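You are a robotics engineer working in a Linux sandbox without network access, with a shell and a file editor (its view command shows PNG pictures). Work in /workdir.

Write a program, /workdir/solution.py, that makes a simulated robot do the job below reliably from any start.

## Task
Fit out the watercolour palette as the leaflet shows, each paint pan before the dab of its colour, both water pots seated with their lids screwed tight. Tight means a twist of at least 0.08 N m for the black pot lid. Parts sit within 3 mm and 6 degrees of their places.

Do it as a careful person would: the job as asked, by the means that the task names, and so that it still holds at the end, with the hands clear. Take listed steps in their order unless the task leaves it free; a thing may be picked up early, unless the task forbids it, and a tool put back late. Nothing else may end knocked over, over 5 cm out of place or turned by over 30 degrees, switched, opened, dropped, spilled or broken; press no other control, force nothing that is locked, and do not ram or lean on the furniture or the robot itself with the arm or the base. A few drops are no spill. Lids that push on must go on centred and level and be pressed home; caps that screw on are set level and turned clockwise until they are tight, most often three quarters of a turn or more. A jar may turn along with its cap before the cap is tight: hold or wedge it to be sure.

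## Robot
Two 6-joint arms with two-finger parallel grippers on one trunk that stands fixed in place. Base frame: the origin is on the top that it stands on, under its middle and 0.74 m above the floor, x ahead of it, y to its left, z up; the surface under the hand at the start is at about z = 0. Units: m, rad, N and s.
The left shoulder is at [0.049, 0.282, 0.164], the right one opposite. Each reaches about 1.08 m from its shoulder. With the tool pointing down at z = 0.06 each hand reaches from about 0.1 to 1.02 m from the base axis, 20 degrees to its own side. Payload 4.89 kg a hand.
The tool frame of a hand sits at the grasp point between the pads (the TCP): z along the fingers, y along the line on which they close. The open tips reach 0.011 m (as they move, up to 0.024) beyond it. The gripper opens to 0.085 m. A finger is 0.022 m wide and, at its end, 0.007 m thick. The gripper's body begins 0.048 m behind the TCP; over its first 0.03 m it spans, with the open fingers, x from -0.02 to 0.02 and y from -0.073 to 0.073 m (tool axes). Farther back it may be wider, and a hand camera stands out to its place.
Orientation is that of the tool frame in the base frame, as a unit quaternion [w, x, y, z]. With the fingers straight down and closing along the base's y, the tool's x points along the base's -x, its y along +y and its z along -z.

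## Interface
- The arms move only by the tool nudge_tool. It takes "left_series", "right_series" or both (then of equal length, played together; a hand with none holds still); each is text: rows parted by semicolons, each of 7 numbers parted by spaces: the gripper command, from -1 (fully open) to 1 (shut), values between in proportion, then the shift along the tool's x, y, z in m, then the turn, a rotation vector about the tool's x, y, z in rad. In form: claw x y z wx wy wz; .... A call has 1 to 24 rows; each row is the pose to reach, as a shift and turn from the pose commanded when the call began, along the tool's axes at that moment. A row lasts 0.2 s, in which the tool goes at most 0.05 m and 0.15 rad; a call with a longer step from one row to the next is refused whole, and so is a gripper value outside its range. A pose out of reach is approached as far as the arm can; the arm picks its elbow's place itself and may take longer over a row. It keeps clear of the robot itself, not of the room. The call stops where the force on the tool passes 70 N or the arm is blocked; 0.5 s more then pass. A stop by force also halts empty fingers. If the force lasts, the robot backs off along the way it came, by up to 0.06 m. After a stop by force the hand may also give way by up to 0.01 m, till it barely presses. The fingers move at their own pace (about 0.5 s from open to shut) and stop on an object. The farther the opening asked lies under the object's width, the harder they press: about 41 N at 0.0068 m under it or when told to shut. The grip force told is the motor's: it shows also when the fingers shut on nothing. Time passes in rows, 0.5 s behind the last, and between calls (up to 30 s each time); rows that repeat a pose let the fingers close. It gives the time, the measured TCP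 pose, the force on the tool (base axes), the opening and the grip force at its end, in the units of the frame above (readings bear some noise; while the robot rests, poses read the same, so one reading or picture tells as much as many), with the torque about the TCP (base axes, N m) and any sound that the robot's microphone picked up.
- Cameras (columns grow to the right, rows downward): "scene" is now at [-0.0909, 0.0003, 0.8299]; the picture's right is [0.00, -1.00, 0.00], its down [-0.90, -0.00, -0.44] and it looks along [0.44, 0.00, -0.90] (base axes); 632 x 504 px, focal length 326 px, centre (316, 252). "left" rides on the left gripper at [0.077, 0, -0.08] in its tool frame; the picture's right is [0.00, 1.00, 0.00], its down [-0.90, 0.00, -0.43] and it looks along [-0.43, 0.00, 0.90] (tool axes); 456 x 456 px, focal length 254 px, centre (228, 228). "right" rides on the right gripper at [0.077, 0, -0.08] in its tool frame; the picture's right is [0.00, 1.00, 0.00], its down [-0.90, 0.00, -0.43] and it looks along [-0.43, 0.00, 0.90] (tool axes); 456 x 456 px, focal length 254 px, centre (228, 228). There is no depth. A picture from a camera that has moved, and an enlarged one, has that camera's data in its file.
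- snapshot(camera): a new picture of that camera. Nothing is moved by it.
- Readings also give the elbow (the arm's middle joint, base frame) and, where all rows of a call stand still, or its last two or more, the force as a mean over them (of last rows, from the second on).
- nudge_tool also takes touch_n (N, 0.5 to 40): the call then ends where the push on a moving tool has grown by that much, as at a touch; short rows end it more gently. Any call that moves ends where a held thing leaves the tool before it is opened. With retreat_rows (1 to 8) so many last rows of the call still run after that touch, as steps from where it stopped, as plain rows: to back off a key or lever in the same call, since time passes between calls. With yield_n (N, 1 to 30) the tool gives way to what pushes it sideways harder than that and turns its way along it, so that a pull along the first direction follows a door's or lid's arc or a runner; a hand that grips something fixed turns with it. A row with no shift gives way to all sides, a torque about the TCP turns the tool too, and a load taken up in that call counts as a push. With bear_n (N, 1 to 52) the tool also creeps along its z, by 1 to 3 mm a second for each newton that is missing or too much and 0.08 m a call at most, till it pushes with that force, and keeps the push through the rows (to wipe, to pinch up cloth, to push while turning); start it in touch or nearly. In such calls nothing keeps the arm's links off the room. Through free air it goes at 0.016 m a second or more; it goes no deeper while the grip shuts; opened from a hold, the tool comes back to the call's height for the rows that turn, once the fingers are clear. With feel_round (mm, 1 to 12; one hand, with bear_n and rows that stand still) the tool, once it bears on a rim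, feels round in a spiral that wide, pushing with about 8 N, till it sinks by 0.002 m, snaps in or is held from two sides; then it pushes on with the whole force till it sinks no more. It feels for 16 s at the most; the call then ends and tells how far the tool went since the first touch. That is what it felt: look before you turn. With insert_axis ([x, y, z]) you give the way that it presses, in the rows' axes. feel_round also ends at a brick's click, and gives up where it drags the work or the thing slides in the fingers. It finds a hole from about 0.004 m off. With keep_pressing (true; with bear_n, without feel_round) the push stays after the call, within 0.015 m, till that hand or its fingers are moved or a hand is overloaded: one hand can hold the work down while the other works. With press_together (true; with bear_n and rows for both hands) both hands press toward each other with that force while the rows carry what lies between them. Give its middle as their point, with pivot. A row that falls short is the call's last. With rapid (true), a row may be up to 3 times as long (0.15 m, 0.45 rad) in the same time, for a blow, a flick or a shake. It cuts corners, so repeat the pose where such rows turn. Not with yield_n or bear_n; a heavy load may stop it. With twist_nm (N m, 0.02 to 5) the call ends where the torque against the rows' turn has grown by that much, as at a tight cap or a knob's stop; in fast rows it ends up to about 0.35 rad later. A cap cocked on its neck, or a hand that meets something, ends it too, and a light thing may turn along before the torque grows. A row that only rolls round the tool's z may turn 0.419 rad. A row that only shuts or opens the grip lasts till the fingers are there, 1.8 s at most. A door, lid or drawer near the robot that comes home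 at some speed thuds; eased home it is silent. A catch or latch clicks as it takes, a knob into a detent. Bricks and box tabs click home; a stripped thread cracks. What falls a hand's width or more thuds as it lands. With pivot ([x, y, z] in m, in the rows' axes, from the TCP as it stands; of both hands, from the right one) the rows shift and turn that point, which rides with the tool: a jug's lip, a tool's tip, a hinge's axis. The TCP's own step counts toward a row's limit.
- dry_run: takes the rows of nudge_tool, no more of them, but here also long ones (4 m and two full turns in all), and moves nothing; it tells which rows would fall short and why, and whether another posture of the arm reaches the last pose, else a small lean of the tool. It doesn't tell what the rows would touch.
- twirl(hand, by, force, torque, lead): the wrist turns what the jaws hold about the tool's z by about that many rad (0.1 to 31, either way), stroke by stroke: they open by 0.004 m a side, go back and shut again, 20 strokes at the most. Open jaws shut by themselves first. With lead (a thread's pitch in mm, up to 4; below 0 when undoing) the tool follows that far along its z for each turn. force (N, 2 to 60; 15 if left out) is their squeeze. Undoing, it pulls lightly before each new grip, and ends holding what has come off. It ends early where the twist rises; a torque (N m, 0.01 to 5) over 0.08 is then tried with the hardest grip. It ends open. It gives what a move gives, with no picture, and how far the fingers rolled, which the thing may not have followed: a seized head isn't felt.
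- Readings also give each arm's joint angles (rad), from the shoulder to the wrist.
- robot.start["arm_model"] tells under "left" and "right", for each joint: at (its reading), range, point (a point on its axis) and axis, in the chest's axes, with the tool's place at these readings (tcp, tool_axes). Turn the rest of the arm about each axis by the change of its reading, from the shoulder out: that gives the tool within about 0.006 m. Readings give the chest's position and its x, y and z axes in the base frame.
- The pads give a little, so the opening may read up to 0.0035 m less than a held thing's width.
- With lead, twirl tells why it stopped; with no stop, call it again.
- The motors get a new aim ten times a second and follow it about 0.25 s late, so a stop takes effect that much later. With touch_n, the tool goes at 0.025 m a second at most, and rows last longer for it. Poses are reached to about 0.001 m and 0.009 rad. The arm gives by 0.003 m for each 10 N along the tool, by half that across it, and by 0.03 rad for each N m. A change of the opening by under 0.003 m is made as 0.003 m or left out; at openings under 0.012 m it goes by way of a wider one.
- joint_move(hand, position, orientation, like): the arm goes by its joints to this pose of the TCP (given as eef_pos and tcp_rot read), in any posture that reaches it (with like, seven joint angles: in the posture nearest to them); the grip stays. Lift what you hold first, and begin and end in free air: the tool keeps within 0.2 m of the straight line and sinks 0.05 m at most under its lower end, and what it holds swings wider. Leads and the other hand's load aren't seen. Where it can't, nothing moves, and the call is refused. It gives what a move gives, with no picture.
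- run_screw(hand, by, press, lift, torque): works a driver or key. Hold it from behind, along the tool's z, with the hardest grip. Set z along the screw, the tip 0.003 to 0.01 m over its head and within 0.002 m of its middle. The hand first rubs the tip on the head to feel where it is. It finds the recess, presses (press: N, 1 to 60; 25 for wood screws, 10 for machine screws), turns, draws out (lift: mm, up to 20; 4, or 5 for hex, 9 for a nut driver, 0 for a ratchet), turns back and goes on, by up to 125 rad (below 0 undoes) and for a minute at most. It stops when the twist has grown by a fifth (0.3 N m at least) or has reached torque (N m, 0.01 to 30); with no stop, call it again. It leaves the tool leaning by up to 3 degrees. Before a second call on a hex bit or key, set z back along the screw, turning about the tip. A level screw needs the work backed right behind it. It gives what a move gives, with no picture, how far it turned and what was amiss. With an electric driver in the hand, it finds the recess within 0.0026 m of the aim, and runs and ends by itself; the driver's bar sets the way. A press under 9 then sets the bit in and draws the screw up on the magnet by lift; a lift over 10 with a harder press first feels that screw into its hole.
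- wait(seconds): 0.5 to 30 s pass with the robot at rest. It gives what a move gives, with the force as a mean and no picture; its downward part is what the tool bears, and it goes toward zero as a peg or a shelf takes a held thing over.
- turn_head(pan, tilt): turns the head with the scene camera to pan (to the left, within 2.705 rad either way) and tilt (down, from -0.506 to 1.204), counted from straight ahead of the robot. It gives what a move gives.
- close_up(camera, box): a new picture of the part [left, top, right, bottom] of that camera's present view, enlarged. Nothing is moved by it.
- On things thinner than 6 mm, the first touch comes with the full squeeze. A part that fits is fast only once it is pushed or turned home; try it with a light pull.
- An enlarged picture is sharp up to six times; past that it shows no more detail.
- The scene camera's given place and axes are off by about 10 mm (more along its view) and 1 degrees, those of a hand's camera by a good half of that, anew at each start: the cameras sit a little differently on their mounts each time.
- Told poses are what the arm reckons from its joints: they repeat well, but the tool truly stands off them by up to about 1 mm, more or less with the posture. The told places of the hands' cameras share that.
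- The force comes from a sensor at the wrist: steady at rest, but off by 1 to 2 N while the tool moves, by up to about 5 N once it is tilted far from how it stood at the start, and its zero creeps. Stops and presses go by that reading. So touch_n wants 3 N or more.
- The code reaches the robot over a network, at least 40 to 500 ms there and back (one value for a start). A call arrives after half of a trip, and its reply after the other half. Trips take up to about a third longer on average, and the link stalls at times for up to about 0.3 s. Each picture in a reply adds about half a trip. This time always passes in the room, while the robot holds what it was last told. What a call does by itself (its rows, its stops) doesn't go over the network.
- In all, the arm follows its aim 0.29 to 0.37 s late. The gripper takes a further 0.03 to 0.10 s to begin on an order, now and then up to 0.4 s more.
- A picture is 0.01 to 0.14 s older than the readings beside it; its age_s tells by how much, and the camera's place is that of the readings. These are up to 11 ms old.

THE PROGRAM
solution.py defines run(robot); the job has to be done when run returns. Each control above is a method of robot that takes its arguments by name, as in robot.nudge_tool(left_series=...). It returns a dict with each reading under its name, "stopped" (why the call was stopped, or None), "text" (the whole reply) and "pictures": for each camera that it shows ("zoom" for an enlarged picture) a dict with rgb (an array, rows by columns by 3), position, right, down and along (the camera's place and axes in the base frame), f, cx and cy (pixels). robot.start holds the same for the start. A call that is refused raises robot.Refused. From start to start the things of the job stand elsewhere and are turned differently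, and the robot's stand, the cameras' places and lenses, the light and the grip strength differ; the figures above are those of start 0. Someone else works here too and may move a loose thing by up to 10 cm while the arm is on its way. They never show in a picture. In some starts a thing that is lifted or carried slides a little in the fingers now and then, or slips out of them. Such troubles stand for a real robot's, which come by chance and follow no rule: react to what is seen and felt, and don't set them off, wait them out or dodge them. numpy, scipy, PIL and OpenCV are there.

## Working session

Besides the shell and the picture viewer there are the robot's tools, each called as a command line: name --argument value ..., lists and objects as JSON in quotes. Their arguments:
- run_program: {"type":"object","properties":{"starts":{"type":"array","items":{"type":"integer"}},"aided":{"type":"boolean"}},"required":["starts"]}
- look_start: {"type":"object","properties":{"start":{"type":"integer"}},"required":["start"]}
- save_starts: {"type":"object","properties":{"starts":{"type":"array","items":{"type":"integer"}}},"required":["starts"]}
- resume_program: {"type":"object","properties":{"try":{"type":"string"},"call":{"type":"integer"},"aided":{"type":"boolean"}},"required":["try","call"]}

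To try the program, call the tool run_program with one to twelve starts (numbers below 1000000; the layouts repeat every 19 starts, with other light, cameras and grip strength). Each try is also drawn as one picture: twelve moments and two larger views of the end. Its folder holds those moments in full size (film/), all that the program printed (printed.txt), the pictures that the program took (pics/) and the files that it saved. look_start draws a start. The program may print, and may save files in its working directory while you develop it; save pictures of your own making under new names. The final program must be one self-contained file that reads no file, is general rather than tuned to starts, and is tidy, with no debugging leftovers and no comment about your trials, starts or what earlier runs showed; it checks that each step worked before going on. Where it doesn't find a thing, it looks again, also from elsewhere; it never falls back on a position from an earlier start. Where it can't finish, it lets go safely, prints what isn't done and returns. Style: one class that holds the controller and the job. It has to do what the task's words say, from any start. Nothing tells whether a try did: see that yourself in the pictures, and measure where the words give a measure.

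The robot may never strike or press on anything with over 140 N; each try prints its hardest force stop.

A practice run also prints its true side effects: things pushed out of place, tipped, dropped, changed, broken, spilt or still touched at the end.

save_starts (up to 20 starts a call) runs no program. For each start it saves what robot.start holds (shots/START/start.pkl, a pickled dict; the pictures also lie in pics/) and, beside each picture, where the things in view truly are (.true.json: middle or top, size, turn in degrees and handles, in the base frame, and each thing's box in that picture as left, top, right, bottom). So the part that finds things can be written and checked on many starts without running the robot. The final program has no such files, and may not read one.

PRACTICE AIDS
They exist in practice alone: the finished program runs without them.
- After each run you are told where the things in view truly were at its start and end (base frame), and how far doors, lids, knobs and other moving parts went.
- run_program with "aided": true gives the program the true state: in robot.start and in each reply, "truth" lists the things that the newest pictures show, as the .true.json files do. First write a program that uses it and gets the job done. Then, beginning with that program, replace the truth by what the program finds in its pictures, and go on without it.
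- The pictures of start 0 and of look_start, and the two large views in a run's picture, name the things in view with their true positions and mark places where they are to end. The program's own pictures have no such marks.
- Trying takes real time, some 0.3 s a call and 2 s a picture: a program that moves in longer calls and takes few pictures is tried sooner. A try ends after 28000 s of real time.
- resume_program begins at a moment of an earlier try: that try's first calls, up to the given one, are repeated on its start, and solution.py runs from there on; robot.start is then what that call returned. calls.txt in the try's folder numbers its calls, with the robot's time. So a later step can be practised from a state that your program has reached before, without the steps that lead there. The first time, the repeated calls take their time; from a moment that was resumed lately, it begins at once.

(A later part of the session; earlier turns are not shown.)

```bash
cd /workdir; cat src/10_vision.py; sed -n 1,45p src/20_motion.py
```

```text
    # ----------------------------------------------------------------- pictures

    @staticmethod
    def told_camera(picture):
        axes = np.array([picture["right"], picture["down"], picture["along"]]).T
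        return frame(picture["position"], Rotation.from_matrix(axes).as_matrix())

    @staticmethod
    def project(view, points):
        local = (points - view.pose[:3, 3]) @ view.pose[:3, :3]
        return local[..., :2] / np.maximum(local[..., 2:], 1e-3) * view.focal + view.centre

    @staticmethod
    def joined(images, axis):
        """Joins images, evening out their exposures."""
        gains = [1.0]
        for before, after in zip(images, images[1:]):
            gains.append(gains[-1] * np.median((before.take(-1, axis) + 1) / (after.take(0, axis) + 1)))
        return np.concatenate([image * np.float32(gain / np.mean(gains)) for image, gain in zip(images, gains)], axis)

    def make_view(self, camera, pictures):
        """One view from rows of pictures that adjoin each other."""
        first = pictures[0][0]
        rows = [self.joined([picture["rgb"].astype(np.float32) for picture in row], 1) for row in pictures]
        rgb = self.joined(rows, 0)
        told = self.told_camera(first)
        view = SimpleNamespace(
            camera=camera, told=told, pose=told @ self.correction[camera], focal=first["f"],
            centre=np.array([first["cx"], first["cy"]]) - 0.5, fields={},
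            image=cv2.GaussianBlur(rgb, (0, 0), 0.7), clear=np.ones(rgb.shape[:2], np.float32))
        if camera != "scene":
            view.tool = told @ self.mount[camera]
            view.opening = self.reading[f"{camera}_gripper_width"]
        return view

    def photo(self, camera, points=None, tiles=1):
        """A picture of the whole view, or an enlarged one (tiles by tiles) of the given points."""
        if points is None:
            reply = self.robot.snapshot(camera=camera)
            return self.make_view(camera, [[reply["pictures"][camera]]])
        whole = self.robot.start["pictures"][camera]
        told = self.told_camera(whole) if camera == "scene" else self.aim[camera] @ inverse(self.mount[camera])
        if camera == "scene":
            told = self.head_camera
        lens = SimpleNamespace(pose=told @ self.correction[camera], focal=whole["f"], centre=(whole["cx"], whole["cy"]))
        full = np.array(whole["rgb"].shape[1::-1])
        pixels = np.clip(self.project(lens, points), 0, full)
        share = np.clip((np.ptp(pixels, axis=0) / full).max() / tiles, 1 / 6, 1 / tiles)
        size = (full * share).astype(int)
        corner = np.clip((pixels.min(0) + pixels.max(0) - size * tiles) / 2, 0, full - size * tiles).astype(int)
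        boxes = [[np.r_[corner + size * (i, j), corner + size * (i + 1, j + 1)].tolist() for i in range(tiles)] for j in range(tiles)]
        return self.make_view(camera, [[self.robot.close_up(camera=camera, box=box)["pictures"]["zoom"] for box in row] for row in boxes])

    def hide(self, view, points):
        """Marks the outline of a solid that stands in the way as not to be looked at."""
        hull = cv2.convexHull(np.clip(self.project(view, points), -2e4, 2e4).astype(np.int32))
        cv2.fillConvexPoly(view.clear, hull, 0)

    def hide_fingers(self, view):
        half, tip = view.opening / 2, self.tip_length(view.opening)
        for side in (-1, 1):
            pad = grid([-0.012, 0.012], [half - 0.001, half + 0.009], [tip + 0.001, tip - 0.035])
            links = np.vstack([grid([-0.015, 0.015], [half - 0.001, half + 0.016], [tip - 0.03]),
                               grid([-0.02, 0.02], [half - 0.003, half + 0.036], [tip - 0.05]),
                               grid([-0.02, 0.02], [0.008, 0.075], [-0.06])])
            for solid in (pad, links):
                self.hide(view, carry(view.tool, solid * (1, side, 1)))
        self.hide(view, carry(view.tool, grid([-0.022, 0.022], [-0.07, 0.07], [-0.053, -0.07])))
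        return view

    # -------------------------------------------------------------- edge models

    def edges_in_sight(self, view, edges):
        """The edges that face the camera, with their pixels and their directions in the picture."""
        rays = unit(view.pose[:3, 3] - edges[:, :3])
        facing = np.maximum((rays * edges[:, 6:9]).sum(1), (rays * edges[:, 9:12]).sum(1))
        endwise = np.abs((rays * edges[:, 3:6]).sum(1))
        keep = ((facing > 0.12) | (edges[:, 15] > 0)) & (endwise < 0.97)
        edges = edges[keep]
        edges[:, :3] += unit(np.cross(edges[:, 3:6], rays[keep])) * edges[:, 15:]
        pixels = self.project(view, edges[:, :3])
        return edges, pixels, unit(self.project(view, edges[:, :3] + 1e-3 * edges[:, 3:6]) - pixels)

    def match(self, view, model, pose, reach):
        """Looks across each model edge for the picture's edge within reach.

        Returns the model's points, the normals of the planes through the camera and
        the edges found, and how distinct these edges are, from 0 to 1.
        """
        edges, pixels, along = self.edges_in_sight(view, posed(model, pose))
        if len(edges):
            seen = sample(view.clear, pixels[None])[0] > 0.99
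            edges, pixels, along = edges[seen], pixels[seen], along[seen]
        if not len(edges):
            return np.zeros((0, 3)), np.zeros((0, 3)), np.zeros(0)
        across = np.c_[-along[:, 1], along[:, 0]]
        scale = view.focal / np.linalg.norm(edges[:, :3] - view.pose[:3, 3], axis=1)
        radius = np.maximum(reach * scale, 1.0)
        offsets = span(np.ceil(radius.max()) + 2, 0.5)
        ruler = pixels[:, None] + across[:, None] * offsets[:, None]
        sideways = (along * np.clip(0.0004 * scale, 0.8, 3)[:, None])[:, None]
        profile = sum(sample(view.image, ruler + k * sideways) for k in (-1, 0, 1)) / 3
        usable = sample(view.clear, ruler) > 0.99
        change = profile[:, 4:] - profile[:, :-4]
        steepness = np.linalg.norm(change, axis=2)
        contrast = steepness / (profile[:, 2:-2].mean(2) + 25) * (usable[:, 4:] & usable[:, :-4])

        brighter = np.sign(((self.project(view, edges[:, :3] + 1e-3 * edges[:, 12:15]) - pixels) * across).sum(1).round(6))
        brighter[edges[:, 8] < 0.5] = 0
        contrast[brighter[:, None] * change.sum(2) < 0] = 0

        offsets, contrast = offsets[3:-3], contrast[:, 1:-1]
        peak = (steepness[:, 1:-1] >= steepness[:, :-2]) & (steepness[:, 1:-1] > steepness[:, 2:])
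        nearness = np.exp(-(offsets / radius[:, None]) ** 2) * (np.abs(offsets) <= radius[:, None] + 0.25)
        distinct = peak * contrast ** 2 / (contrast ** 2 + 0.07 ** 2)
        rows, best = np.arange(len(edges)), (distinct * contrast ** 0.25 * nearness).argmax(1)
        before, at, after = (steepness[rows, best + k] for k in range(3))
        found = offsets[best] + np.clip(0.25 * (before - after) / np.minimum(before - 2 * at + after, -1e-6), -0.25, 0.25)
        rays = np.c_[(pixels + across * found[:, None] - view.centre) / view.focal, np.ones(len(edges))]
        planes = unit(np.cross(rays, np.c_[along, np.zeros(len(edges))])) @ view.pose[:3, :3].T
        return edges[:, :3], planes, distinct[rows, best] * (nearness[rows, best] > 0)

    def fit(self, model, pose, views, reaches, leeway, axes=np.eye(3)):
        """Draws a model onto the edges in the views.

        Leeway tells how far it may be expected to shift along and turn about the axes.
        """
        start, stiffness = pose, (0.0005 / np.array(leeway, float)) ** 2
        for reach in reaches:
            matches = [self.match(view, model, pose, reach) for view in views]
            points, planes, weights = (np.concatenate(part) for part in zip(*matches))
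            levels = np.concatenate([found[1] @ view.pose[:3, 3] for view, found in zip(views, matches)])
            local = carry(inverse(pose), points)
            for _ in range(3):
                arms = local @ pose[:3, :3].T
                misses = ((arms + pose[:3, 3]) * planes).sum(1) - levels
                slopes = np.c_[planes @ axes, np.cross(arms, planes) @ axes]
                weighted = slopes.T * weights / (1 + (misses / (0.35 * reach)) ** 2)
                strayed = np.r_[(pose[:3, 3] - start[:3, 3]) @ axes, turn_vector(pose[:3, :3] @ start[:3, :3].T) @ axes]
                step = -np.linalg.solve(weighted @ slopes + np.diag(stiffness), weighted @ misses + stiffness * strayed)
                pose = frame(pose[:3, 3] + axes @ step[:3], turn(axes @ step[3:]) @ pose[:3, :3])
        return pose

    def support(self, model, pose, views, reach=0.0006):
        """For each model point in sight, how well the pictures bear it out, from 0 to 1."""
        return np.concatenate([self.match(view, model, pose, reach)[2] for view in views])

    def agreement(self, model, pose, views, reach=0.0006):
        support = self.support(model, pose, views, reach)
        return support.sum() / max(len(support), 25)

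    @staticmethod
    def edge_field(view, blur):
        """The edges of a picture as vectors at twice their angle, spread by some pixels."""
        blur = round(2 * blur + 0.5) / 2
        if blur not in view.fields:
            level = view.image.mean(2, keepdims=True) + 25
            dx, dy = (cv2.Sobel(view.image, -1, k, 1 - k, scale=0.25) / level for k in (1, 0))
            xx, yy, xy = (dx * dx).sum(2), (dy * dy).sum(2), (dx * dy).sum(2)
            field = np.dstack([xx - yy, 2 * xy]) * (view.clear / (xx + yy + 0.12 ** 2))[..., None]
            view.fields[blur] = cv2.GaussianBlur(field, (0, 0), blur)
        return view.fields[blur]

    def search(self, model, poses, shifts, views, blur):
        """Tries a model at each of the poses with each of the shifts.

        Returns the poses with their best shifts, the best of them first.
        """
        found = []
        for pose in poses:
            edges, total, count = posed(model, pose), np.zeros(len(shifts)), 1
            for view in views:
                seen, _, along = self.edges_in_sight(view, edges)
                if len(seen):
                    field = self.edge_field(view, blur * view.focal / np.linalg.norm(pose[:3, 3] - view.pose[:3, 3]))
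                    axes = view.pose[:3, :3].astype(np.float32)
                    local = (shifts.astype(np.float32) @ axes)[:, None] + (seen[:, :3] - view.pose[:3, 3]).astype(np.float32) @ axes
                    pixels = local[..., :2] * (view.focal / local[..., 2:]) + view.centre.astype(np.float32)
                    wanted = np.c_[along[:, 1] ** 2 - along[:, 0] ** 2, -2 * along[:, 0] * along[:, 1]]
                    total += sample(field, pixels).reshape(len(shifts), -1) @ wanted.ravel().astype(np.float32)
                    count += len(seen)
            found.append((total.max() / np.sqrt(count), shifted(pose, shifts[total.argmax()])))
        return [pose for _, pose in sorted(found, key=lambda entry: -entry[0])]

    def find_flat(self, name, middle, extent, yaws, views, pitch=0.05):
        """Where a thing may stand level on the table within an extent around the middle.

        Returns a pose with its score for each square of a grid, the best first.
        """
        model, guesses = self.models[name], [frame(middle, turn(yaw * Z)) for yaw in yaws]
        shifts = grid(span(0.48 * pitch, 0.008), span(0.48 * pitch, 0.008), [0])
        rough = [self.search(model[::3], guesses, square + shifts, views, 0.005)[0]
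                 for square in grid(span(extent[0], pitch), span(extent[1], pitch), [0])]
        poses = [self.fit(model, pose, views, (0.012, 0.008, 0.005, 0.003), LEVEL) for pose in rough]
        return sorted(((pose, self.agreement(model, pose, views, 0.002)) for pose in poses), key=lambda entry: -entry[1])

    def without(self, views, parts):
        """Copies of the views in which the parts are hidden."""
        views = [SimpleNamespace(**{**vars(view), "clear": view.clear.copy(), "fields": {}}) for view in views]
        for view, part in itertools.product(views, parts):
            self.hide(view, carry(part.pose, self.outline(part.kind) * (1 + 0.003 / SIZE[part.kind])))
        return views
    # ------------------------------------------------------------------- motion

    def measured(self, hand):
        w, x, y, z = self.reading[f"{hand}_tcp_rot"]
        return frame(self.reading[f"{hand}_eef_pos"], Rotation.from_quat([x, y, z, w]).as_matrix())

    @staticmethod
    def tip_length(opening):
        """How far the finger tips reach beyond the grasp point."""
        return np.sqrt(0.0575 ** 2 - (opening / 2 - 0.0055) ** 2) - 0.033

    def series(self, hand, poses, opening):
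        """The poses as the text of a call, with turns that count on past half a circle."""
        claw, rows, turned = np.clip(1 - 2 * opening / FULL_OPENING, -1, 1), [], NONE
        for step in (inverse(self.aim[hand]) @ pose for pose in poses):
            short = turn_vector(step[:3, :3])
            turned = min(short, short - 2 * np.pi * unit(short), key=lambda vector: np.linalg.norm(vector - turned))
            rows.append(np.r_[claw, step[:3, 3], turned])
        return {f"{hand}_series": ";".join(" ".join(f"{value:.5f}" for value in row) for row in rows)}

    def play(self, hand, poses, opening=None, **options):
        """Runs the hand through the poses, one a row. Returns why it was stopped, or None."""
        if opening is not None:
            self.opening[hand] = opening
        poses = list(poses)
        while poses:
            rows = MAX_ROWS
            while max(np.linalg.norm(turn_vector(self.aim[hand][:3, :3].T @ pose[:3, :3])) for pose in poses[:rows]) > 3.0:
                rows -= 1
            now, poses = poses[:rows], poses[rows:]
            reply = self.robot.nudge_tool(**self.series(hand, now, self.opening[hand]), **options)
            self.reading.update(reply)
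            short = np.linalg.norm(self.measured(hand)[:3, 3] - now[-1][:3, 3]) > 0.01
            if reply["stopped"] or short:
                self.aim[hand] = self.measured(hand)
                return reply["stopped"] or "fell short"
            self.aim[hand] = now[-1]
        return None

    def settle(self, hand):
        """Waits until the hand stands still, and counts further moves from where it then is."""
        for _ in range(6):
            before = self.measured(hand)
            self.reading.update(self.robot.wait(seconds=0.5))
            if np.abs(self.measured(hand) - before)[:3].max(0) @ (0.1, 0.1, 0.1, 1) < 0.0008:
```

```bash
cd /workdir; cat src/30_setup.py src/40_detect.py
```

```text
    # ---------------------------------------------------------- finding the scene

    def clear_the_view(self):
        """Raises both hands over everything on the table and sets them aside."""
        for hand in SIDE:
            start, aside = self.aim[hand], frame(PARKING[hand], DOWN)
            raised = shifted(start, max(0, aside[2, 3] - start[2, 3]) * Z)
            self.parked[hand] = self.play(hand, self.glide(hand, start, raised) + self.glide(hand, raised, aside)) is None

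    def overview(self):
        """The scene camera's whole view, and an enlarged one of the work."""
        whole = self.photo("scene")
        self.head_camera = whole.told
        return whole, self.photo("scene", grid([0.1, 0.6], [-0.5, 0.56], [0]))

    def find_palette(self, view):
        """The palette's pose as a view of the scene camera has it, and how well it fits.

        Its outline and its two strips each look the same when turned half round, so these turns are tried too.
        """
        model, found = self.models["palette"], []
        turns = [np.eye(4)] + [frame(2 * middle, turn(np.pi * Z)) for middle in (NONE, np.mean(STRIP_PLACES, axis=0))]
        boards = self.find_flat("board", np.array([0.32, 0.03, PALETTE_TOP]), (0.2, 0.26), np.radians(range(0, 360, 4)), [view])
        for guess in (board @ half_turn for board, _ in boards[:4] for half_turn in turns):
            ray = unit(guess[:3, 3] - view.pose[:3, 3])
            shifts = grid(span(0.068, 0.004), span(0.068, 0.004), span(0.036, 0.018)) @ np.array([X, Y, ray])
            for pose in self.search(model[::2], [guess @ frame(NONE, turn(yaw * Z)) for yaw in span(0.06, 0.03)], shifts, [view], 0.002)[:3]:
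                pose = self.fit(model, pose, [view], (0.005, 0.004, 0.003, 0.002, 0.0015), [1, 1, 0.02, 0.02, 0.02, 1])
                found.append((pose, self.agreement(self.models["pockets"], pose, [view], 0.001)))
            if max(score for _, score in found) > 0.82:
                break
        return max(found, key=lambda entry: entry[1])

    @staticmethod
    def levelled(pose, height):
        return frame((*pose[:2, 3], height), turn(np.arctan2(pose[1, 0], pose[0, 0]) * Z))

    def look_from(self, hand, eye, target):
        """The tool pose that has the camera at the eye and the target clear of the fingers."""
        rotation = turn(swing(DOWN @ unit(np.array([-0.17, 0, 1])), unit(target - eye))) @ DOWN
        return frame(eye - rotation @ inverse(self.mount[hand])[:3, 3], rotation)

    def sight_palette(self, view):
        """The palette's pose as one view of a hand's camera has it, and how well it fits."""
        model = self.models["palette"]
        guesses = [self.palette @ frame(NONE, turn(yaw * Z)) for yaw in span(0.08, 0.02)]
        best = self.search(model, guesses, grid(span(0.054, 0.003), span(0.054, 0.003), span(0.008, 0.008)), [view], 0.002)[0]
        poses = [self.fit(model, best @ frame(columns * PAN_PITCH * X), [view], (0.005, 0.004, 0.003, 0.002, 0.0015, 0.001),
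                          [1, 1, 1, 0.03, 0.03, 1]) for columns in (-1, 0, 1)]
        scores = [self.agreement(model, pose, [view], 0.001) for pose in poses]
        return poses[np.argmax(scores)], max(scores)

    def calibrate(self, hand):
        """Finds how a hand's camera sits on its mount, from views of the palette. Returns these views."""
        middle, views, sightings = self.palette[:3, 3], [], []
        for yaw, offset, height in ((-1.0, (0.0, 0.06), 0.24), (-0.3, (-0.03, -0.07), 0.16), (0.4, (0.03, 0.07), 0.17),
                                    (1.1, (0.0, -0.06), 0.24), (0.7, (0.0, 0.0), 0.28), (-0.6, (0.0, 0.0), 0.28)):
            rotation = turn(-SIDE[hand] * (yaw + 0.4) * Z) @ DOWN
            if len(views) < 4 and self.go(hand, frame(middle + rotation @ (-0.02 - offset[0], offset[1], -height), rotation), FULL_OPENING):
                self.settle(hand)
                view = self.hide_fingers(self.photo(hand))
                pose, score = self.sight_palette(view)
                if score > 0.8:
                    views.append(view)
                    sightings.append(inverse(view.pose) @ pose)
        if len(views) < 3:
            return []
        correction, palette = self.solve_mount(views, sightings)
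        if max(gap(view.told @ correction @ seen, palette)[0] for view, seen in zip(views, sightings)) > 0.004:
            return []
        self.correction[hand], self.palette = correction, palette
        for view, seen in zip(views, sightings):
            view.pose = self.palette @ inverse(seen)
            self.hide_fingers(view)
        return views

    def solve_mount(self, views, sightings):
        """The camera's correction and the palette's pose that make all sightings of it agree."""
        corners = grid([-0.12, 0.12], [-0.09, 0.09], [0])

        def unpack(values):
            return frame(values[:3], turn(values[3:6])), self.palette @ frame((*values[6:8], 0), turn(values[8] * Z))

        def misses(values):
            correction, palette = unpack(values)
            errors = [carry(view.told @ correction @ seen, corners) - carry(palette, corners) for view, seen in zip(views, sightings)]
            return np.r_[np.ravel(errors) / 0.0005, values[:3] / 0.008, values[3:6] / 0.012]

        return unpack(least_squares(misses, np.zeros(9), x_scale=1e-3, loss="soft_l1", f_scale=2).x)

    def find_furnishings(self, pan, tilt):
        """Finds the palette with its dabs, the leaflet's stand, the two mats and the walls. Returns whether it did."""
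        self.clear_the_view()
        self.reading.update(self.robot.turn_head(pan=pan, tilt=tilt))
        whole, view = self.overview()
        seen, score = self.find_palette(view)
        if score < 0.62:
            return False
        self.palette = self.levelled(seen, PALETTE_TOP)
        self.leaflet, _ = self.find_flat("leaflet", np.array([0.56, 0.04, 0]), (0.15, 0.25), span(0.5, 0.035), [whole])[0]
        self.make_slots(self.calibrate("left"))
        if any(slot.kind == "pan" and not slot.tints for slot in self.slots) or not self.calibrate("right"):
            return False
        self.correction["scene"] = inverse(view.told) @ self.palette @ inverse(seen) @ view.pose
        for picture in (whole, view):
            picture.pose = picture.told @ self.correction["scene"]
        self.leaflet = self.fit(self.models["leaflet"], self.leaflet, [whole], (0.025, 0.015, 0.008, 0.004), LEVEL)
        for hand, side in SIDE.items():
            middle = np.array([0.33, self.palette[1, 3] + side * 0.33, MAT_TOP])
            self.mats[hand], _ = self.find_flat("mat", middle, (0.1, 0.1), span(0.5, 0.035), [view], 0.02)[0]
        table, score = self.find_flat("table", np.array([0.33, 0.03, 0]), (0.1, 0.15), span(0.1, 0.02), [whole])[0]
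        self.walls = [SimpleNamespace(outward=table[:3, :3] @ side, level=table[:3, 3] @ table[:3, :3] @ side + half - WALL_MARGIN)
                      for side, half in zip(WALL_SIDES, np.divide(TABLE_SIZE, 2))]
        return score > 0.25

    def make_slots(self, views):
        """Lists the places on the palette in the leaflet's order, each pan's with the colour of its dab."""
        def add(name, kind, x, y, bottom, tints=None, colour=None, base=None):
            self.slots.append(SimpleNamespace(name=name, kind=kind, place=frame((x, y, bottom + SIZE[kind][2] / 2)),
                                              tints=tints, colour=colour, base=base, loose=kind == "lid", part=None, tries=0))

        self.slots = []
        dab, strip = grid(span(0.006, 0.002), span(0.002, 0.001), [0]), grid([-0.0135, 0.0135], [-0.004, -0.003, 0.003, 0.004], [0])
        for number, (x, y) in enumerate(PAN_PLACES):
            tints = self.tints(views, self.palette @ frame((x, y + DAB_OFFSET, 0)), dab, strip)
            add(f"paint pan {number + 1}", "pan", x, y, -SEAT_DEPTH["pan"], tints=tints)
        for number, (x, y) in enumerate(POT_PLACES):
            add(f"water pot {number + 1}", "pot", x, y, -SEAT_DEPTH["pot"])
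        for pot in self.slots[-2:]:
            add(f"lid of {pot.name}", "lid", *pot.place[:2, 3], POT_BODY - SEAT_DEPTH["pot"], base=pot)
        for colour, (x, y) in BRUSH_PLACES.items():
            add(f"{colour} brush", "brush", x, y, -SEAT_DEPTH["brush"], colour=colour)
        for number, (x, y) in enumerate(DISH_PLACES):
            add(f"mixing dish {number + 1}", "dish", x, y, -SEAT_DEPTH["dish"])

    def move_palette(self, pose):
        """Notes a new pose of the palette, and with it of the parts that sit in it."""
        for slot in self.slots:
            if slot.part:
                slot.part.pose = pose @ inverse(self.palette) @ slot.part.pose
        self.palette = pose

    def follow_palette(self, hand, views):
        """Notes where the views show the palette. Where they miss it, looks for it afresh and returns False."""
        model = self.models["pockets"]
        if len(self.support(model, self.palette, views)) < 45 * len(views):
            return True
        guesses = [self.palette @ frame(NONE, turn(yaw * Z)) for yaw in span(0.06, 0.02)]
        guesses = [self.palette, self.search(model, guesses, grid(span(0.014, 0.002), span(0.014, 0.002), [0]), views, 0.0012)[0]]
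        leeway = [0.005, 0.005, 0.0005, 0.002, 0.002, 0.01]
        poses = [self.fit(model, guess, views, (0.003, 0.002, 0.0015, 0.001, 0.0007), leeway) for guess in guesses]
        scores = np.array([self.agreement(model, pose, views, 0.0007) for pose in poses])
        if scores.max() > 0.55:
            self.move_palette(self.levelled(poses[np.argmax(scores - (0, 0.08))], PALETTE_TOP))
            return True
        self.park(hand)
        pose, score = self.find_palette(self.without(self.overview()[1:], self.others(self.load and self.load.part))[0])
        if score > 0.4:
            self.move_palette(self.levelled(pose, PALETTE_TOP))
        return False

    # ------------------------------------------------------------ finding the parts

    def over_palette(self, points):
        return (np.abs(carry(inverse(self.palette), points)[..., :2]) < np.array(PALETTE_SIZE) / 2).all(-1)

    def showing(self, kind, pose):
        """A part's model but for the edges that are sunk in the palette."""
        points = carry(pose, self.models[kind][:, :3])
        return self.models[kind][(points[:, 2] > PALETTE_TOP - 0.002) | ~self.over_palette(points)]

    @staticmethod
    def aligned(kind, pose, reference):
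        """Among the poses of a part that look the same, the one that is turned least from the reference."""
        if kind in ("pan", "pot"):
            spins = [pose @ frame(NONE, turn(quarters * np.pi / 2 * Z)) for quarters in range(0, 4, 2 if kind == "pan" else 1)]
            return min(spins, key=lambda spin: gap(spin, reference)[1])
        axis = 0 if kind == "brush" else 2
        return frame(pose[:3, 3], turn(swing(reference[:3, axis], pose[:3, axis])) @ reference[:3, :3])

    def near(self, kind, pose, place, leeway=1.0):
        """Whether a part at a pose counts as sitting in a place. Nothing guides a brush lengthwise, so it is held to less."""
        distance, angle = gap(self.aligned(kind, pose, place), place)
        tilt = angle_between(pose[:3, 2], Z) if kind in POCKETED else 0
        slide = abs((pose - place)[:3, 3] @ place[:3, 0]) if kind == "brush" else 0
        return max(distance / SEAT_SHIFT, slide / SEAT_SLIDE, angle / SEAT_TURN, tilt / SEAT_TILT) < leeway

    def busy_spots(self, views, middle, radius):
        """The places around a point where the views show edges that run more ways than one."""
        xs, ys = middle[0] + span(radius, 0.002), middle[1] + span(radius, 0.002)
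        points = grid(xs, ys, [0.02]).reshape(len(xs), len(ys), 3)
        total, seen = 0, 0
        for view in views:
            scale = view.focal / np.linalg.norm(middle - view.pose[:3, 3])
            field = self.edge_field(view, 0.0002 * scale)
            field = np.dstack([field, np.maximum(np.linalg.norm(field, axis=2) - 0.1, 0)])
            pixels = self.project(view, points)
            field = cv2.GaussianBlur(sample(cv2.GaussianBlur(field, (0, 0), 0.001 * scale), pixels), (0, 0), 6)
            clear = sample(view.clear, pixels)
            total, seen = total + clear * (field[..., 2] - 0.6 * np.linalg.norm(field[..., :2], axis=2)), seen + clear
        bustle = total / np.maximum(seen, 1)
        peaks = (bustle == cv2.dilate(bustle, np.ones((7, 7)))) & (bustle > 0.015)
        return points[peaks][np.argsort(-bustle[peaks])] * (1, 1, 0)

    @staticmethod
    def attitudes(kind, upright):
        """Rotations that a part may be found in: upright, or else leaning, on its side or overturned."""
        def spins(degrees, step):
            return [turn(angle * Z) for angle in np.radians(np.arange(0, degrees, step))]

        if kind == "brush":
            return spins(360, 5) if upright else [spin @ turn(tilt * Y) for spin in spins(360, 6) for tilt in (-0.15, 0.15)]
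        own = {"pan": spins(180, 15), "pot": spins(90, 15), "lid": [np.eye(3), turn(np.pi * X)], "dish": [np.eye(3)]}[kind]
        if upright:
            return own
        leaning = [turn(0.42 * spin[:, 0]) @ other for spin in spins(360, 45) for other in own]
        lying = [spin @ turn(np.pi / 2 * axis) for spin in spins(360, 15) for axis in ((X, Y) if kind == "pan" else (X,))]
        return leaning + lying + [turn(np.pi * X) @ other for other in own]

    def colour_at(self, view, points, normal):
        """The median colour of points on a face, or None where the view doesn't show it."""
        pixels = self.project(view, points)[None]
        seen = sample(view.clear, pixels)[0] > 0.99
        if seen.sum() < 0.3 * len(points) or unit(view.pose[:3, 3] - points.mean(0)) @ normal < 0.2:
            return None
        return np.median(sample(view.image, pixels)[0][seen], axis=0) + 2

    def tints(self, views, pose, paint, white):
        """A paint's colour against the white beside it, from each view that shows both."""
        pairs = [[self.colour_at(view, carry(pose, points), pose[:3, 2]) for points in (paint, white)] for view in views]
        return [colour / reference for colour, reference in pairs if colour is not None and reference is not None]

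    def pan_tints(self, pose, views):
        rim = edge_rectangle(0.0075 * Z, SIZE["pan"][:2] - 0.001, 0.002)[:, :3]
        return self.tints(views, pose, grid(span(0.006, 0.002), span(0.01, 0.002), [0.007]), rim)

    def paint_side_up(self, pose, views):
        """A pan's pose or that pose turned over, whichever has its top where the paint is."""
        return min(pose, pose @ TURNED_OVER, key=lambda side: np.min(self.pan_tints(side, views) or PALEST_PAINT))

    def hue(self, pose, views):
        """The shares of red, green and blue in the middle of a part, and its brightness against its surroundings."""
        colours, shades = [], []
        for view in views:
            ray = unit(view.pose[:3, 3] - pose[:3, 3])
            colour = self.colour_at(view, carry(pose, grid(span(0.012, 0.002), span(0.002, 0.002), span(0.002, 0.002))), ray)
            around = self.colour_at(view, pose[:3, 3] + edge_oval(NONE, 0.035, 24)[:, :3], ray)
            if colour is not None and around is not None:
                colours.append(colour / colour.sum())
                shades.append(colour.sum() / around.sum())
        return (np.mean(colours, axis=0), min(shades)) if colours else (np.full(3, np.nan), np.nan)

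    def borne_out(self, kind, pose, views):
        """The support for a part at a pose. A brush looks much the same end for end, so its ferrule must differ from its handle."""
        support = self.support(self.showing(kind, pose), pose, views, 0.0008)
        if kind == "brush":
            handle, ferrule = (self.hue(pose @ frame(along * X), views)[0] for along in (0, FERRULE))
            if np.linalg.norm(handle - ferrule) < 0.09:
                return 0 * support
        return support

    def judged(self, kind, pose, views):
        """A sighting: how much speaks for a part at a pose, and its colour where that matters."""
        support = self.borne_out(kind, pose, views)
        (red, green, blue), shade = self.hue(pose, views)
        tints = self.pan_tints(pose, views) if kind == "pan" else []
        plausible = {"pan": not tints or np.min(tints) < PALEST_PAINT,
                     "brush": max(red, blue) > 0.42 and green < 0.33 and min(red, blue) < 0.27,
                     "pot": max(red, green, blue) < 0.41,
                     "dish": max(red, green, blue) < 0.43 and shade > 0.75,
                     "lid": max(red, green, blue) < 0.43 and shade < 0.85}[kind]
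        likelihood = 0.85 if kind not in ("pan", "brush") and pose[2, 2] < -0.5 else 1
        agreement = support.sum() / max(len(support), 25)
        return SimpleNamespace(
            kind=kind, pose=pose, plausible=plausible, agreement=agreement, sure=agreement > 0.8, doubts=0,
            evidence=likelihood * (support - 0.45).sum() / len(self.models[kind]) / len(views),
            tints=tints if plausible and pose[2, 2] > 0.7 else [],
            colour=("red" if red > blue else "blue") if kind == "brush" else None)

    def best_guess(self, kind, spot, upright, views, ground):
        """The best sighting of a part that rests near a spot."""
        model, outline, reach = self.models[kind], self.outline(kind), np.clip(0.6 * SIZE[kind][0], 0.018, 0.036)
        cells = self.cells(spot + grid(span(reach + 0.006, 0.006), span(reach + 0.006, 0.006), [0]))
        levels = [level for level in (0, MAT_TOP, PALETTE_TOP) if np.isclose(ground[cells[:, 0], cells[:, 1]], level, atol=0.002).any()]
        if kind == "brush":
            levels += [level + REST_FLOOR for level in levels]
        shifts = grid(span(reach, 0.003), span(reach, 0.003), levels or [0])
        poses = [frame(spot - (outline @ rotation[2]).min() * Z, rotation) for rotation in self.attitudes(kind, upright)]
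        poses = self.search(model[::2], poses, shifts, views, 0.0012)[:2 if upright else 6]
        if kind == "brush":
            shifts = grid(span(0.05, 0.0015), span(0.003, 0.001), [0]) @ self.levelled(poses[0], 0)[:3, :3].T
            for end in (poses[0], poses[0] @ TURNED_OVER):
                yawed = [frame(end[:3, 3], turn(yaw * Z) @ end[:3, :3]) for yaw in span(0.06, 0.02)]
                poses.append(self.search(model, yawed, shifts, views, 0.0008)[0])
        leeway = [0.005, 0.005, 0.002, 0.1, 0.1, 0.2]
        poses = [self.fit(model, pose, views, (0.003, 0.002), leeway) for pose in poses]
        if kind == "pan":
            poses = [self.paint_side_up(pose, views) for pose in poses]
        poses = [self.fit(self.showing(kind, pose), pose, views, (0.0015, 0.001), leeway) for pose in poses]
        if kind == "brush":
            poses = [self.aligned(kind, pose, self.levelled(pose, 0)) for pose in poses]
        return max((self.judged(kind, pose, views) for pose in poses), key=lambda sighting: (sighting.plausible, sighting.evidence))

    @staticmethod
    def distance_to(part, point):
        """How far a point lies from a part's core, seen from above."""
        core = max(SIZE[part.kind][0] - SIZE[part.kind][1], 0) / 2
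        offset = (point - part.pose[:3, 3]) * (1, 1, 0)
        return np.linalg.norm((offset - part.pose[:3, 0] * np.clip(offset @ part.pose[:3, 0], -core, core))[:2])

    def overlap(self, first, second):
        room = 0.4 * (SIZE[first.kind][:2].min() + SIZE[second.kind][:2].min())
        return min(self.distance_to(first, second.pose[:3, 3]), self.distance_to(second, first.pose[:3, 3])) < room

    def find_parts(self, views, middle, radius, wanted):
        """Sightings of parts around a point, but for the known ones. Wanted counts them by kind."""
        ground, known, found, doubtful = self.height_map([]), self.parts, [], []

        def missing():
            return [kind for kind, count in wanted.items() if sum(part.kind == kind for part in found) < count]

        def accept(sighting):
            if sighting.kind in missing() and not any(self.overlap(sighting, part) for part in known + found):
                found.append(sighting)

        for upright, tries in ((True, 40), (False, 24)):
            rest = self.without(views, known + found)
            for spot, kind in itertools.product(self.busy_spots(rest, middle, radius)[:tries], wanted):
                if kind in missing() and all(self.distance_to(part, spot) > 0.5 * SIZE[part.kind][1] for part in known + found):
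                    sighting = self.best_guess(kind, spot, upright, rest, ground)
                    if not sighting.plausible or self.headroom(ground, sighting.pose, 0.6 * self.filling(kind))[0] < -0.009:
                        continue
                    if sighting.sure and sighting.evidence > (0.22 if upright else 0.16):
                        accept(sighting)
                    elif sighting.evidence > 0.11 and all(gap(sighting.pose, pose)[0] > 0.005 for pose in self.phantoms):
                        doubtful.append(sighting)
        for sighting in sorted(doubtful, key=lambda sighting: -sighting.evidence):
            accept(sighting)
        return found
```

```bash
cd /workdir; cat src/45_stock.py src/50_plan.py
```

```text
    # -------------------------------------------------------------- taking stock

    def look_around(self, hand, target, radius):
        """Views of the surroundings of a point from three sides, and from other sides each time."""
        height, views = 0.15 + 1.15 * radius, []
        region = target + edge_oval(NONE, radius, 24)[:, :3]
        spin = turn(0.7 * sum(np.linalg.norm(earlier - target) < 0.05 for earlier in self.surveyed) * Z)
        self.surveyed.append(target)
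        for ahead, aside in ((-0.1, -0.42), (0.4, -0.05), (0.05, 0.3), (0.35, -0.4), (0.35, 0.3), (0.0, -0.7), (0.6, 0.0), (0.0, 0.0)):
            eye = target + height * spin @ (ahead, SIDE[hand] * aside, 1)
            if len(views) < 3 and self.go(hand, self.look_from(hand, eye, target), FULL_OPENING):
                self.settle(hand)
                views.append(self.hide_fingers(self.photo(hand, region, 2)))
        return views

    def missing(self):
        """How many parts of each kind there should be besides the ones known for sure."""
        counts = {kind: count - sum(part.kind == kind and part.sure for part in self.parts) for kind, count in self.stock.items()}
        return {kind: count for kind, count in counts.items() if count > 0}

    def doubtful(self, kind):
        """The parts of a kind that have only been made out faintly, the likeliest first."""
        return sorted((part for part in self.parts if part.kind == kind and not part.sure), key=lambda part: -part.evidence)

    def slot_of(self, part):
        return next((slot for slot in self.slots if slot.part is part), None)

    def forget(self, part):
        self.parts = self.others(part)
        if self.slot_of(part):
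            self.slot_of(part).part = None

    def covered(self, pot):
        return any(part.kind == "lid" and self.overlap(part, pot) for part in self.parts)

    def find_lid_on(self, slot, views):
        """Notes a lid that lies on the pot of a slot, straight or askew."""
        guesses = [self.landing_of(slot) @ frame(NONE, turn(0.2 * axis)) for axis in (NONE, X, -X, Y, -Y)]
        guesses = self.search(self.models["lid"], guesses, grid(span(0.008, 0.002), span(0.008, 0.002), span(0.004, 0.004)), views, 0.0012)
        poses = [self.fit(self.models["lid"], guess, views, (0.003, 0.002, 0.0015, 0.001), [0.005, 0.005, 0.003, 0.1, 0.1, 0.2])
                 for guess in (guesses[0], guesses[0] @ TURNED_OVER)]
        sighting = max((self.judged("lid", pose, views) for pose in poses), key=lambda sighting: sighting.evidence)
        if sighting.sure and sighting.plausible:
            self.parts.append(sighting)

    def confirm(self, part, views):
        """Checks that a part is still where it was, and forgets it if it isn't."""
        slot = self.slot_of(part)
        if part.kind == "pot" and self.covered(part):
            return
        nearby = [other for other in self.others(part) if self.distance_to(other, part.pose[:3, 3]) < 0.1 and not self.overlap(part, other)]
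        views, model = self.without(views, nearby), self.showing(part.kind, part.pose)
        pose = self.fit(model, part.pose, views, (0.002, 0.0015, 0.001), [0.005, 0.005, 0.002, 0.05, 0.05, 0.1])
        support = self.borne_out(part.kind, pose, views)
        if len(support) < 25:
            return
        if support.mean() < (0.4 if slot else 0.55):
            self.forget(part)
        elif not slot:
            part.pose = self.aligned(part.kind, pose, part.pose)
        elif support.mean() > 0.7 and not self.near(part.kind, pose, self.place_of(slot), 1.25):
            slot.part, part.pose = None, pose

    def take_stock(self, views, middle, radius, kinds):
        """Brings the list of parts up to date around a point."""
        within = [part for part in self.parts if np.linalg.norm((part.pose[:3, 3] - middle)[:2]) < radius]
        for slot in self.slots:
            if "lid" in self.missing() and slot.base and any(part is slot.base.part and not self.covered(part) for part in within):
                self.find_lid_on(slot, views)
        for part in within:
            if part.sure:
                self.confirm(part, views)
            else:
                self.forget(part)
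        wanted = {kind: count for kind, count in self.missing().items() if kind in kinds}
        for part in self.find_parts(views, middle, radius, wanted):
            self.parts.append(part)
            if part.kind == "brush" and not self.over_palette(part.pose[:3, 3]) and part.pose[2, 3] > MAT_TOP + 0.01:
                self.cradles.append(self.levelled(part.pose, MAT_TOP))
        self.parts = [part for part in self.parts if part.sure or part.kind in self.missing()]

    def survey_mat(self, hand, kinds):
        """Finds a mat more exactly, and the parts on and around it."""
        views = self.look_around(hand, self.mats[hand][:3, 3], 0.215)
        if len(views) < 2:
            return
        mat, score = self.find_flat("mat", self.mats[hand][:3, 3], (0.06, 0.06), span(0.5, 0.035), views, 0.02)[0]
        if score > 0.7:
            for view in views:
                view.pose = mat @ inverse(self.fit(self.models["mat"], mat, [view], (0.003, 0.002, 0.0015, 0.001), LEVEL)) @ view.pose
            self.mats[hand] = mat
        self.take_stock(views, self.mats[hand][:3, 3], 0.22, kinds)

    def survey(self, point, radius):
        """Takes stock around a point, with the hand on its side."""
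        middle = point * (1, 1, 0) + MAT_TOP * Z
        hand = min(SIDE, key=lambda hand: 0.1 * self.parked[hand] - SIDE[hand] * (middle[1] - 0.03))
        views = self.look_around(hand, middle, radius)
        if len(views) > 1:
            self.follow_palette(hand, self.without(views, self.parts))
            self.take_stock(views, middle, radius, STOCK)

    def survey_about(self, part):
        """Takes stock as far around a part's last place as it may have been moved."""
        self.survey(part.pose[:3, 3], 0.115 + SIZE[part.kind][0] / 2)

    def search_table(self, kind):
        """Looks for the missing parts of a kind, at the likeliest places first. Failing that, makes do with faint sightings."""
        looks = [partial(self.survey, part.pose[:3, 3], 0.06) for part in self.doubtful(kind)]
        looks += [partial(self.survey, self.surveyed[-1], 0.2)] + [partial(self.survey_mat, hand, STOCK) for hand in SIDE]
        looks += [partial(self.survey, spot, 0.2) for spot in (self.palette[:3, 3], *TABLE_SPOTS)]
        for look in looks:
            if kind in self.missing():
                look()
        for part in self.doubtful(kind):
            if kind in self.missing():
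                part.sure = True
            else:
                self.forget(part)
        self.stock[kind] -= self.missing().get(kind, 0)

    # ----------------------------------------------------------------- planning

    def possible_grips(self, kind):
        """Ways to hold a part, in sets of equal width and firmness: tool poses in the part's frame, and their flaws."""
        half = SIZE[kind] / 2
        if kind == "pan":
            axes, core = [(Y, 0), (X, 0.4), (Z, 0.8)], grid(*(span(0.9 * extent, 0.0015) for extent in half))
        elif kind == "pot":
            axes, core = [(Y, 0), (X, 0)], grid(span(0.01, 0.002), span(0.01, 0.002), np.arange(-0.016, 0.007, 0.0015))
        elif kind == "brush":
            axes, core = [(turn(roll * X) @ Y, 0) for roll in span(0.5, 0.25)], grid(span(0.008, 0.002), [0], span(0.004, 0.001))
        else:
            axes, core = [(turn(yaw * Z) @ Y, 0) for yaw in np.radians(range(0, 180, 15))], grid([0], [0], span(half[2], 0.0005))
            axes += [(Z, 1.0)] if kind == "lid" else []
        sets, asides = {}, (0, -0.005, 0.005, -0.0085, 0.0085, -0.012, 0.012) if kind == "pan" else (0, -0.005, 0.005)
        for (axis, flaw), way in itertools.product(axes, (1, -1)):
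            width = 2 * half[1] if kind in ("lid", "dish", "brush") and axis[2] < 0.9 else 2 * half @ axis
            first = unit(np.cross(np.cross(Z, axis), axis)) if axis[2] < 0.9 else X
            for pitch in np.radians(range(-50, 51, 10) if kind == "brush" else range(-180, 180, 10)):
                approach = turn(pitch * axis) @ first
                rotation = np.c_[np.cross(way * axis, approach), way * axis, approach]
                local = core @ rotation
                for aside, depth in itertools.product(asides, GRIP_DEPTHS[kind]):
                    cover = np.mean((np.abs(local[:, 0] - aside) < 0.0095) & (local[:, 2] < depth))
                    firm = cover > (0.3 if abs(aside) < 0.006 else 0.15) and depth > (0.003 if kind == "brush" else -0.002)
                    if cover > 0.03:
                        grip = frame(rotation @ (aside, 0, depth - self.tip_length(width)), rotation)
                        weakness = 2 * (1 - cover) + 20 * abs(aside) if firm else 0.2 / cover
                        sets.setdefault((round(width, 4), firm), []).append((grip, flaw + weakness))
        return [SimpleNamespace(width=width, firm=firm, poses=np.array([grip for grip, _ in grips]),
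                                flaws=np.array([flaw for _, flaw in grips])) for (width, firm), grips in sets.items()]

    def surroundings(self, parts):
        """Height maps widened by the margins that the fingers and the hand need, and by ampler ones."""
        heights = self.height_map(parts)
        return [self.widened(heights, margin) for margin in (0.002, 0.004, 0.010)]

    def hardship(self, hand, tools, width, surroundings):
        """For each tool pose, how awkward it is to hold something of a width there; infinite where it can't be done."""
        tight, medium, ample = surroundings
        cost = np.full(len(tools), np.inf)
        lean = np.arccos(np.clip(-tools[:, 2, 2], -1, 1))
        raised = tools.copy()
        raised[:, 2, 3] += HOVER
        index = np.flatnonzero((lean < 1.2) & self.posture(hand, tools).fine & self.posture(hand, raised).fine)
        fingers, body = (np.vstack(points) for points in zip(self.hand_points(width), self.hand_points(width + GRIP_PLAY)))
        for heights, points, least in ((tight, fingers, 0.0012), (medium, body, 0.003)):
            index = index[self.headroom(heights, tools[index], points) > least]
        if not len(index):
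            return cost
        room = np.minimum(*(self.elbow_room(hand, poses[index], width + GRIP_PLAY) for poses in (tools, raised)))
        cost[index] = (lean[index] ** 2 + 0.02 * self.posture(hand, tools[index]).roll ** 2
                       + np.where(room > 0.003, 0.5 * (room < 0.012), np.inf)
                       + 0.6 * (self.headroom(medium, tools[index], fingers) < 0.0012)
                       + 0.5 * (self.headroom(ample, tools[index], body) < 0.008))
        return cost

    def shunned(self, hand, tools):
        """Which of the tool poses resemble one that the arm has failed to get to."""
        like = np.zeros(len(tools), bool)
        for other, pose in self.failures:
            if other == hand:
                near = np.linalg.norm(tools[:, :3, 3] - pose[:3, 3], axis=1) < 0.02
                like |= near & ((tools[:, :3, :3] * pose[:3, :3]).sum((1, 2)) > 1 + 2 * np.cos(0.2))
        return like

    def takings(self, hand, kind, pose, surroundings, firm=True):
        """The firm or else the slight grips by which a hand can take a part at a pose, with their costs."""
        sets = []
        for grips in (grips for grips in self.grips[kind] if grips.firm == firm):
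            tools = pose @ grips.poses
            costs = grips.flaws + 0.5 * self.hardship(hand, tools, grips.width, surroundings)
            usable = np.isfinite(costs) & ~self.shunned(hand, tools)
            sets.append(SimpleNamespace(width=grips.width, poses=grips.poses[usable], costs=costs[usable]))
        return sets

    def best_move(self, hand, takings, goals, surroundings, most_lean):
        """The best way to bring a part to one of the goals without changing the grip, or None."""
        best = None
        for grips, goal in itertools.product(takings, goals):
            tools = goal @ grips.poses
            index = np.flatnonzero((-tools[:, 2, 2] > np.cos(most_lean)) & (grips.costs < (best.cost if best else np.inf)))
            index = index[~self.shunned(hand, tools[index])]
            costs = grips.costs[index] + self.hardship(hand, tools[index], grips.width, surroundings)
            if costs.min(initial=np.inf) < (best.cost if best else np.inf):
                best = SimpleNamespace(hand=hand, goal=goal, grip=grips.poses[index[costs.argmin()]], width=grips.width,
                                       cost=costs.min(), slot=None)
        return best

    def place_of(self, slot):
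        """The pose that a part has when it sits in a slot."""
        return self.palette @ slot.place

    def landing_of(self, slot):
        """The pose in which a part is set into a slot: a lid rests higher until it is screwed down."""
        return shifted(self.place_of(slot), THREAD_TRAVEL * slot.loose * Z)

    def free_spots(self, part, near):
        """A few level places on or by the mats with room around them, the best first."""
        heights = self.height_map(self.others(part))
        room = 0.5 * np.linalg.norm(SIZE[part.kind][:2]) + 0.008
        level = self.widened(heights, room) + self.widened(-heights, room) < 0.001
        free = cv2.distanceTransform((heights < MAT_TOP + 0.001).astype(np.uint8), cv2.DIST_L2, 3) * MAP_CELL
        spots = np.vstack([carry(mat, grid(span(0.18, 0.01), span(0.18, 0.01), [0])) for mat in self.mats.values()])
        rows, columns = self.cells(spots).T
        spots[:, 2] = heights[rows, columns]
        reach = np.min([np.linalg.norm((spots - ARM_BASE * (1, side, 1))[:, :2], axis=1) for side in SIDE.values()], axis=0)
        merit = np.minimum(free[rows, columns], 0.08) - 0.1 * np.linalg.norm(spots - near, axis=1) - np.maximum(0.3 - reach, 0)
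        merit[~level[rows, columns] | (spots[:, 2] > MAT_TOP + 0.001)] = -np.inf
        chosen = []
        while len(chosen) < 5 and np.isfinite(merit.max()):
            chosen.append(spots[merit.argmax()])
            merit[np.linalg.norm(spots - chosen[-1], axis=1) < 0.07] = -np.inf
        return chosen

    def standing(self, kind, spot, rotation):
        """The pose of a part that touches the level of a spot."""
        return frame(spot - (self.outline(kind) @ rotation[2]).min() * Z, rotation)

    def come_to_rest(self, kind, pose):
        """The pose that a part takes when it is let go, upright if it leans only a little."""
        if pose[2, 2] < 0.7:
            return pose
        spot = np.r_[pose[:2, 3], carry(pose, self.outline(kind))[:, 2].min()]
        return self.standing(kind, spot, turn(swing(pose[:3, 2], Z)) @ pose[:3, :3])

    def propped(self, lid, out):
        """Free poses in which a lid stands on its rim with its top against the side of the palette that faces one way."""
        heights = self.widened(self.height_map(self.others(lid)), 0.002)
        spots = out * (np.r_[PALETTE_SIZE, 0] / 2 + SIZE["lid"][2] / 2 + 0.002) + np.outer(span(0.08, 0.04), np.cross(Z, out))
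        poses = [self.standing("lid", spot * (1, 1, 0), self.palette[:3, :3] @ turn(swing(Z, -out))) for spot in carry(self.palette, spots)]
        return [pose for pose in poses if self.headroom(heights, pose, self.filling("lid") * (1, 1, 0.3))[0] > -0.002]

    def stages(self, part, upness):
        """Sets of poses in which a part may be set down on its way to standing upright, the best first."""
        kind = part.kind
        tilts = [0, 0.3, 0.55] * int(upness > -0.7) + [np.pi / 2] * int(upness < 0.7 and kind != "lid") + [np.pi] * int(upness < -0.7)
        if kind == "lid" and upness < -0.7:
            yield from (self.propped(part, out) for out in (X, -X, Y, -Y))
        for tilt, spot in itertools.product(tilts, self.free_spots(part, part.pose[:3, 3])):
            leans = [tilt * way * axis for way in (1, -1) for axis in ((X, Y) if kind == "pan" else (Y,))] if tilt else [NONE]
            yield [self.standing(kind, spot, turn(yaw * Z) @ turn(lean)) for yaw in np.radians(range(0, 360, 30)) for lean in leans]

    def plan(self, part, slot):
        """The next move that brings a part nearer its slot: into it, or to where it can be taken better."""
        kind, load = part.kind, self.load
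        hands = ["left", "right"] if kind == "pan" else ["right", "left"]
        around = self.surroundings(self.others(part))
        at_slot = self.surroundings(self.others(part, slot.base and slot.base.part))
        count = {"pan": 2, "pot": 4, "brush": 1}.get(kind, 12)
        goals = [self.landing_of(slot) @ frame(NONE, turn(2 * np.pi * k / count * Z)) for k in range(count)]
        ready = part.pose[2, 2] > 0.7 and (kind != "pan" or part.tints) and not (load and load.setbacks > 2)

        def into_slot(hand, takings):
            return self.best_move(hand, takings, goals, at_slot, 0.7 if kind == "brush" else 0.45)

        def leads_on(hand, rest):
            takings = self.takings(hand, kind, rest, around)
            if rest[2, 2] > 0.7:
                return into_slot(hand, takings)
            return any(self.best_move(hand, takings, stages, around, 1.15) for stages in self.stages(part, rest[2, 2]))

        for firm, hand in [(True, load.hand)] if load else itertools.product((True, False), hands):
            if load:
                takings = [SimpleNamespace(width=load.width, poses=load.grip[None], costs=np.zeros(1))]
            else:
                takings = self.takings(hand, kind, part.pose, around, firm)
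            if not any(len(grips.costs) for grips in takings):
                continue
            move = ready and firm and into_slot(hand, takings)
            if move:
                move.slot = slot
                return move
            for stages in self.stages(part, part.pose[2, 2]):
                moves = [self.best_move(hand, takings, [stage], around, 1.15) for stage in stages]
                for move in sorted(filter(None, moves), key=lambda move: move.cost)[:3]:
                    if any(leads_on(other, self.come_to_rest(kind, move.goal)) for other in hands):
                        return move
        return None
```

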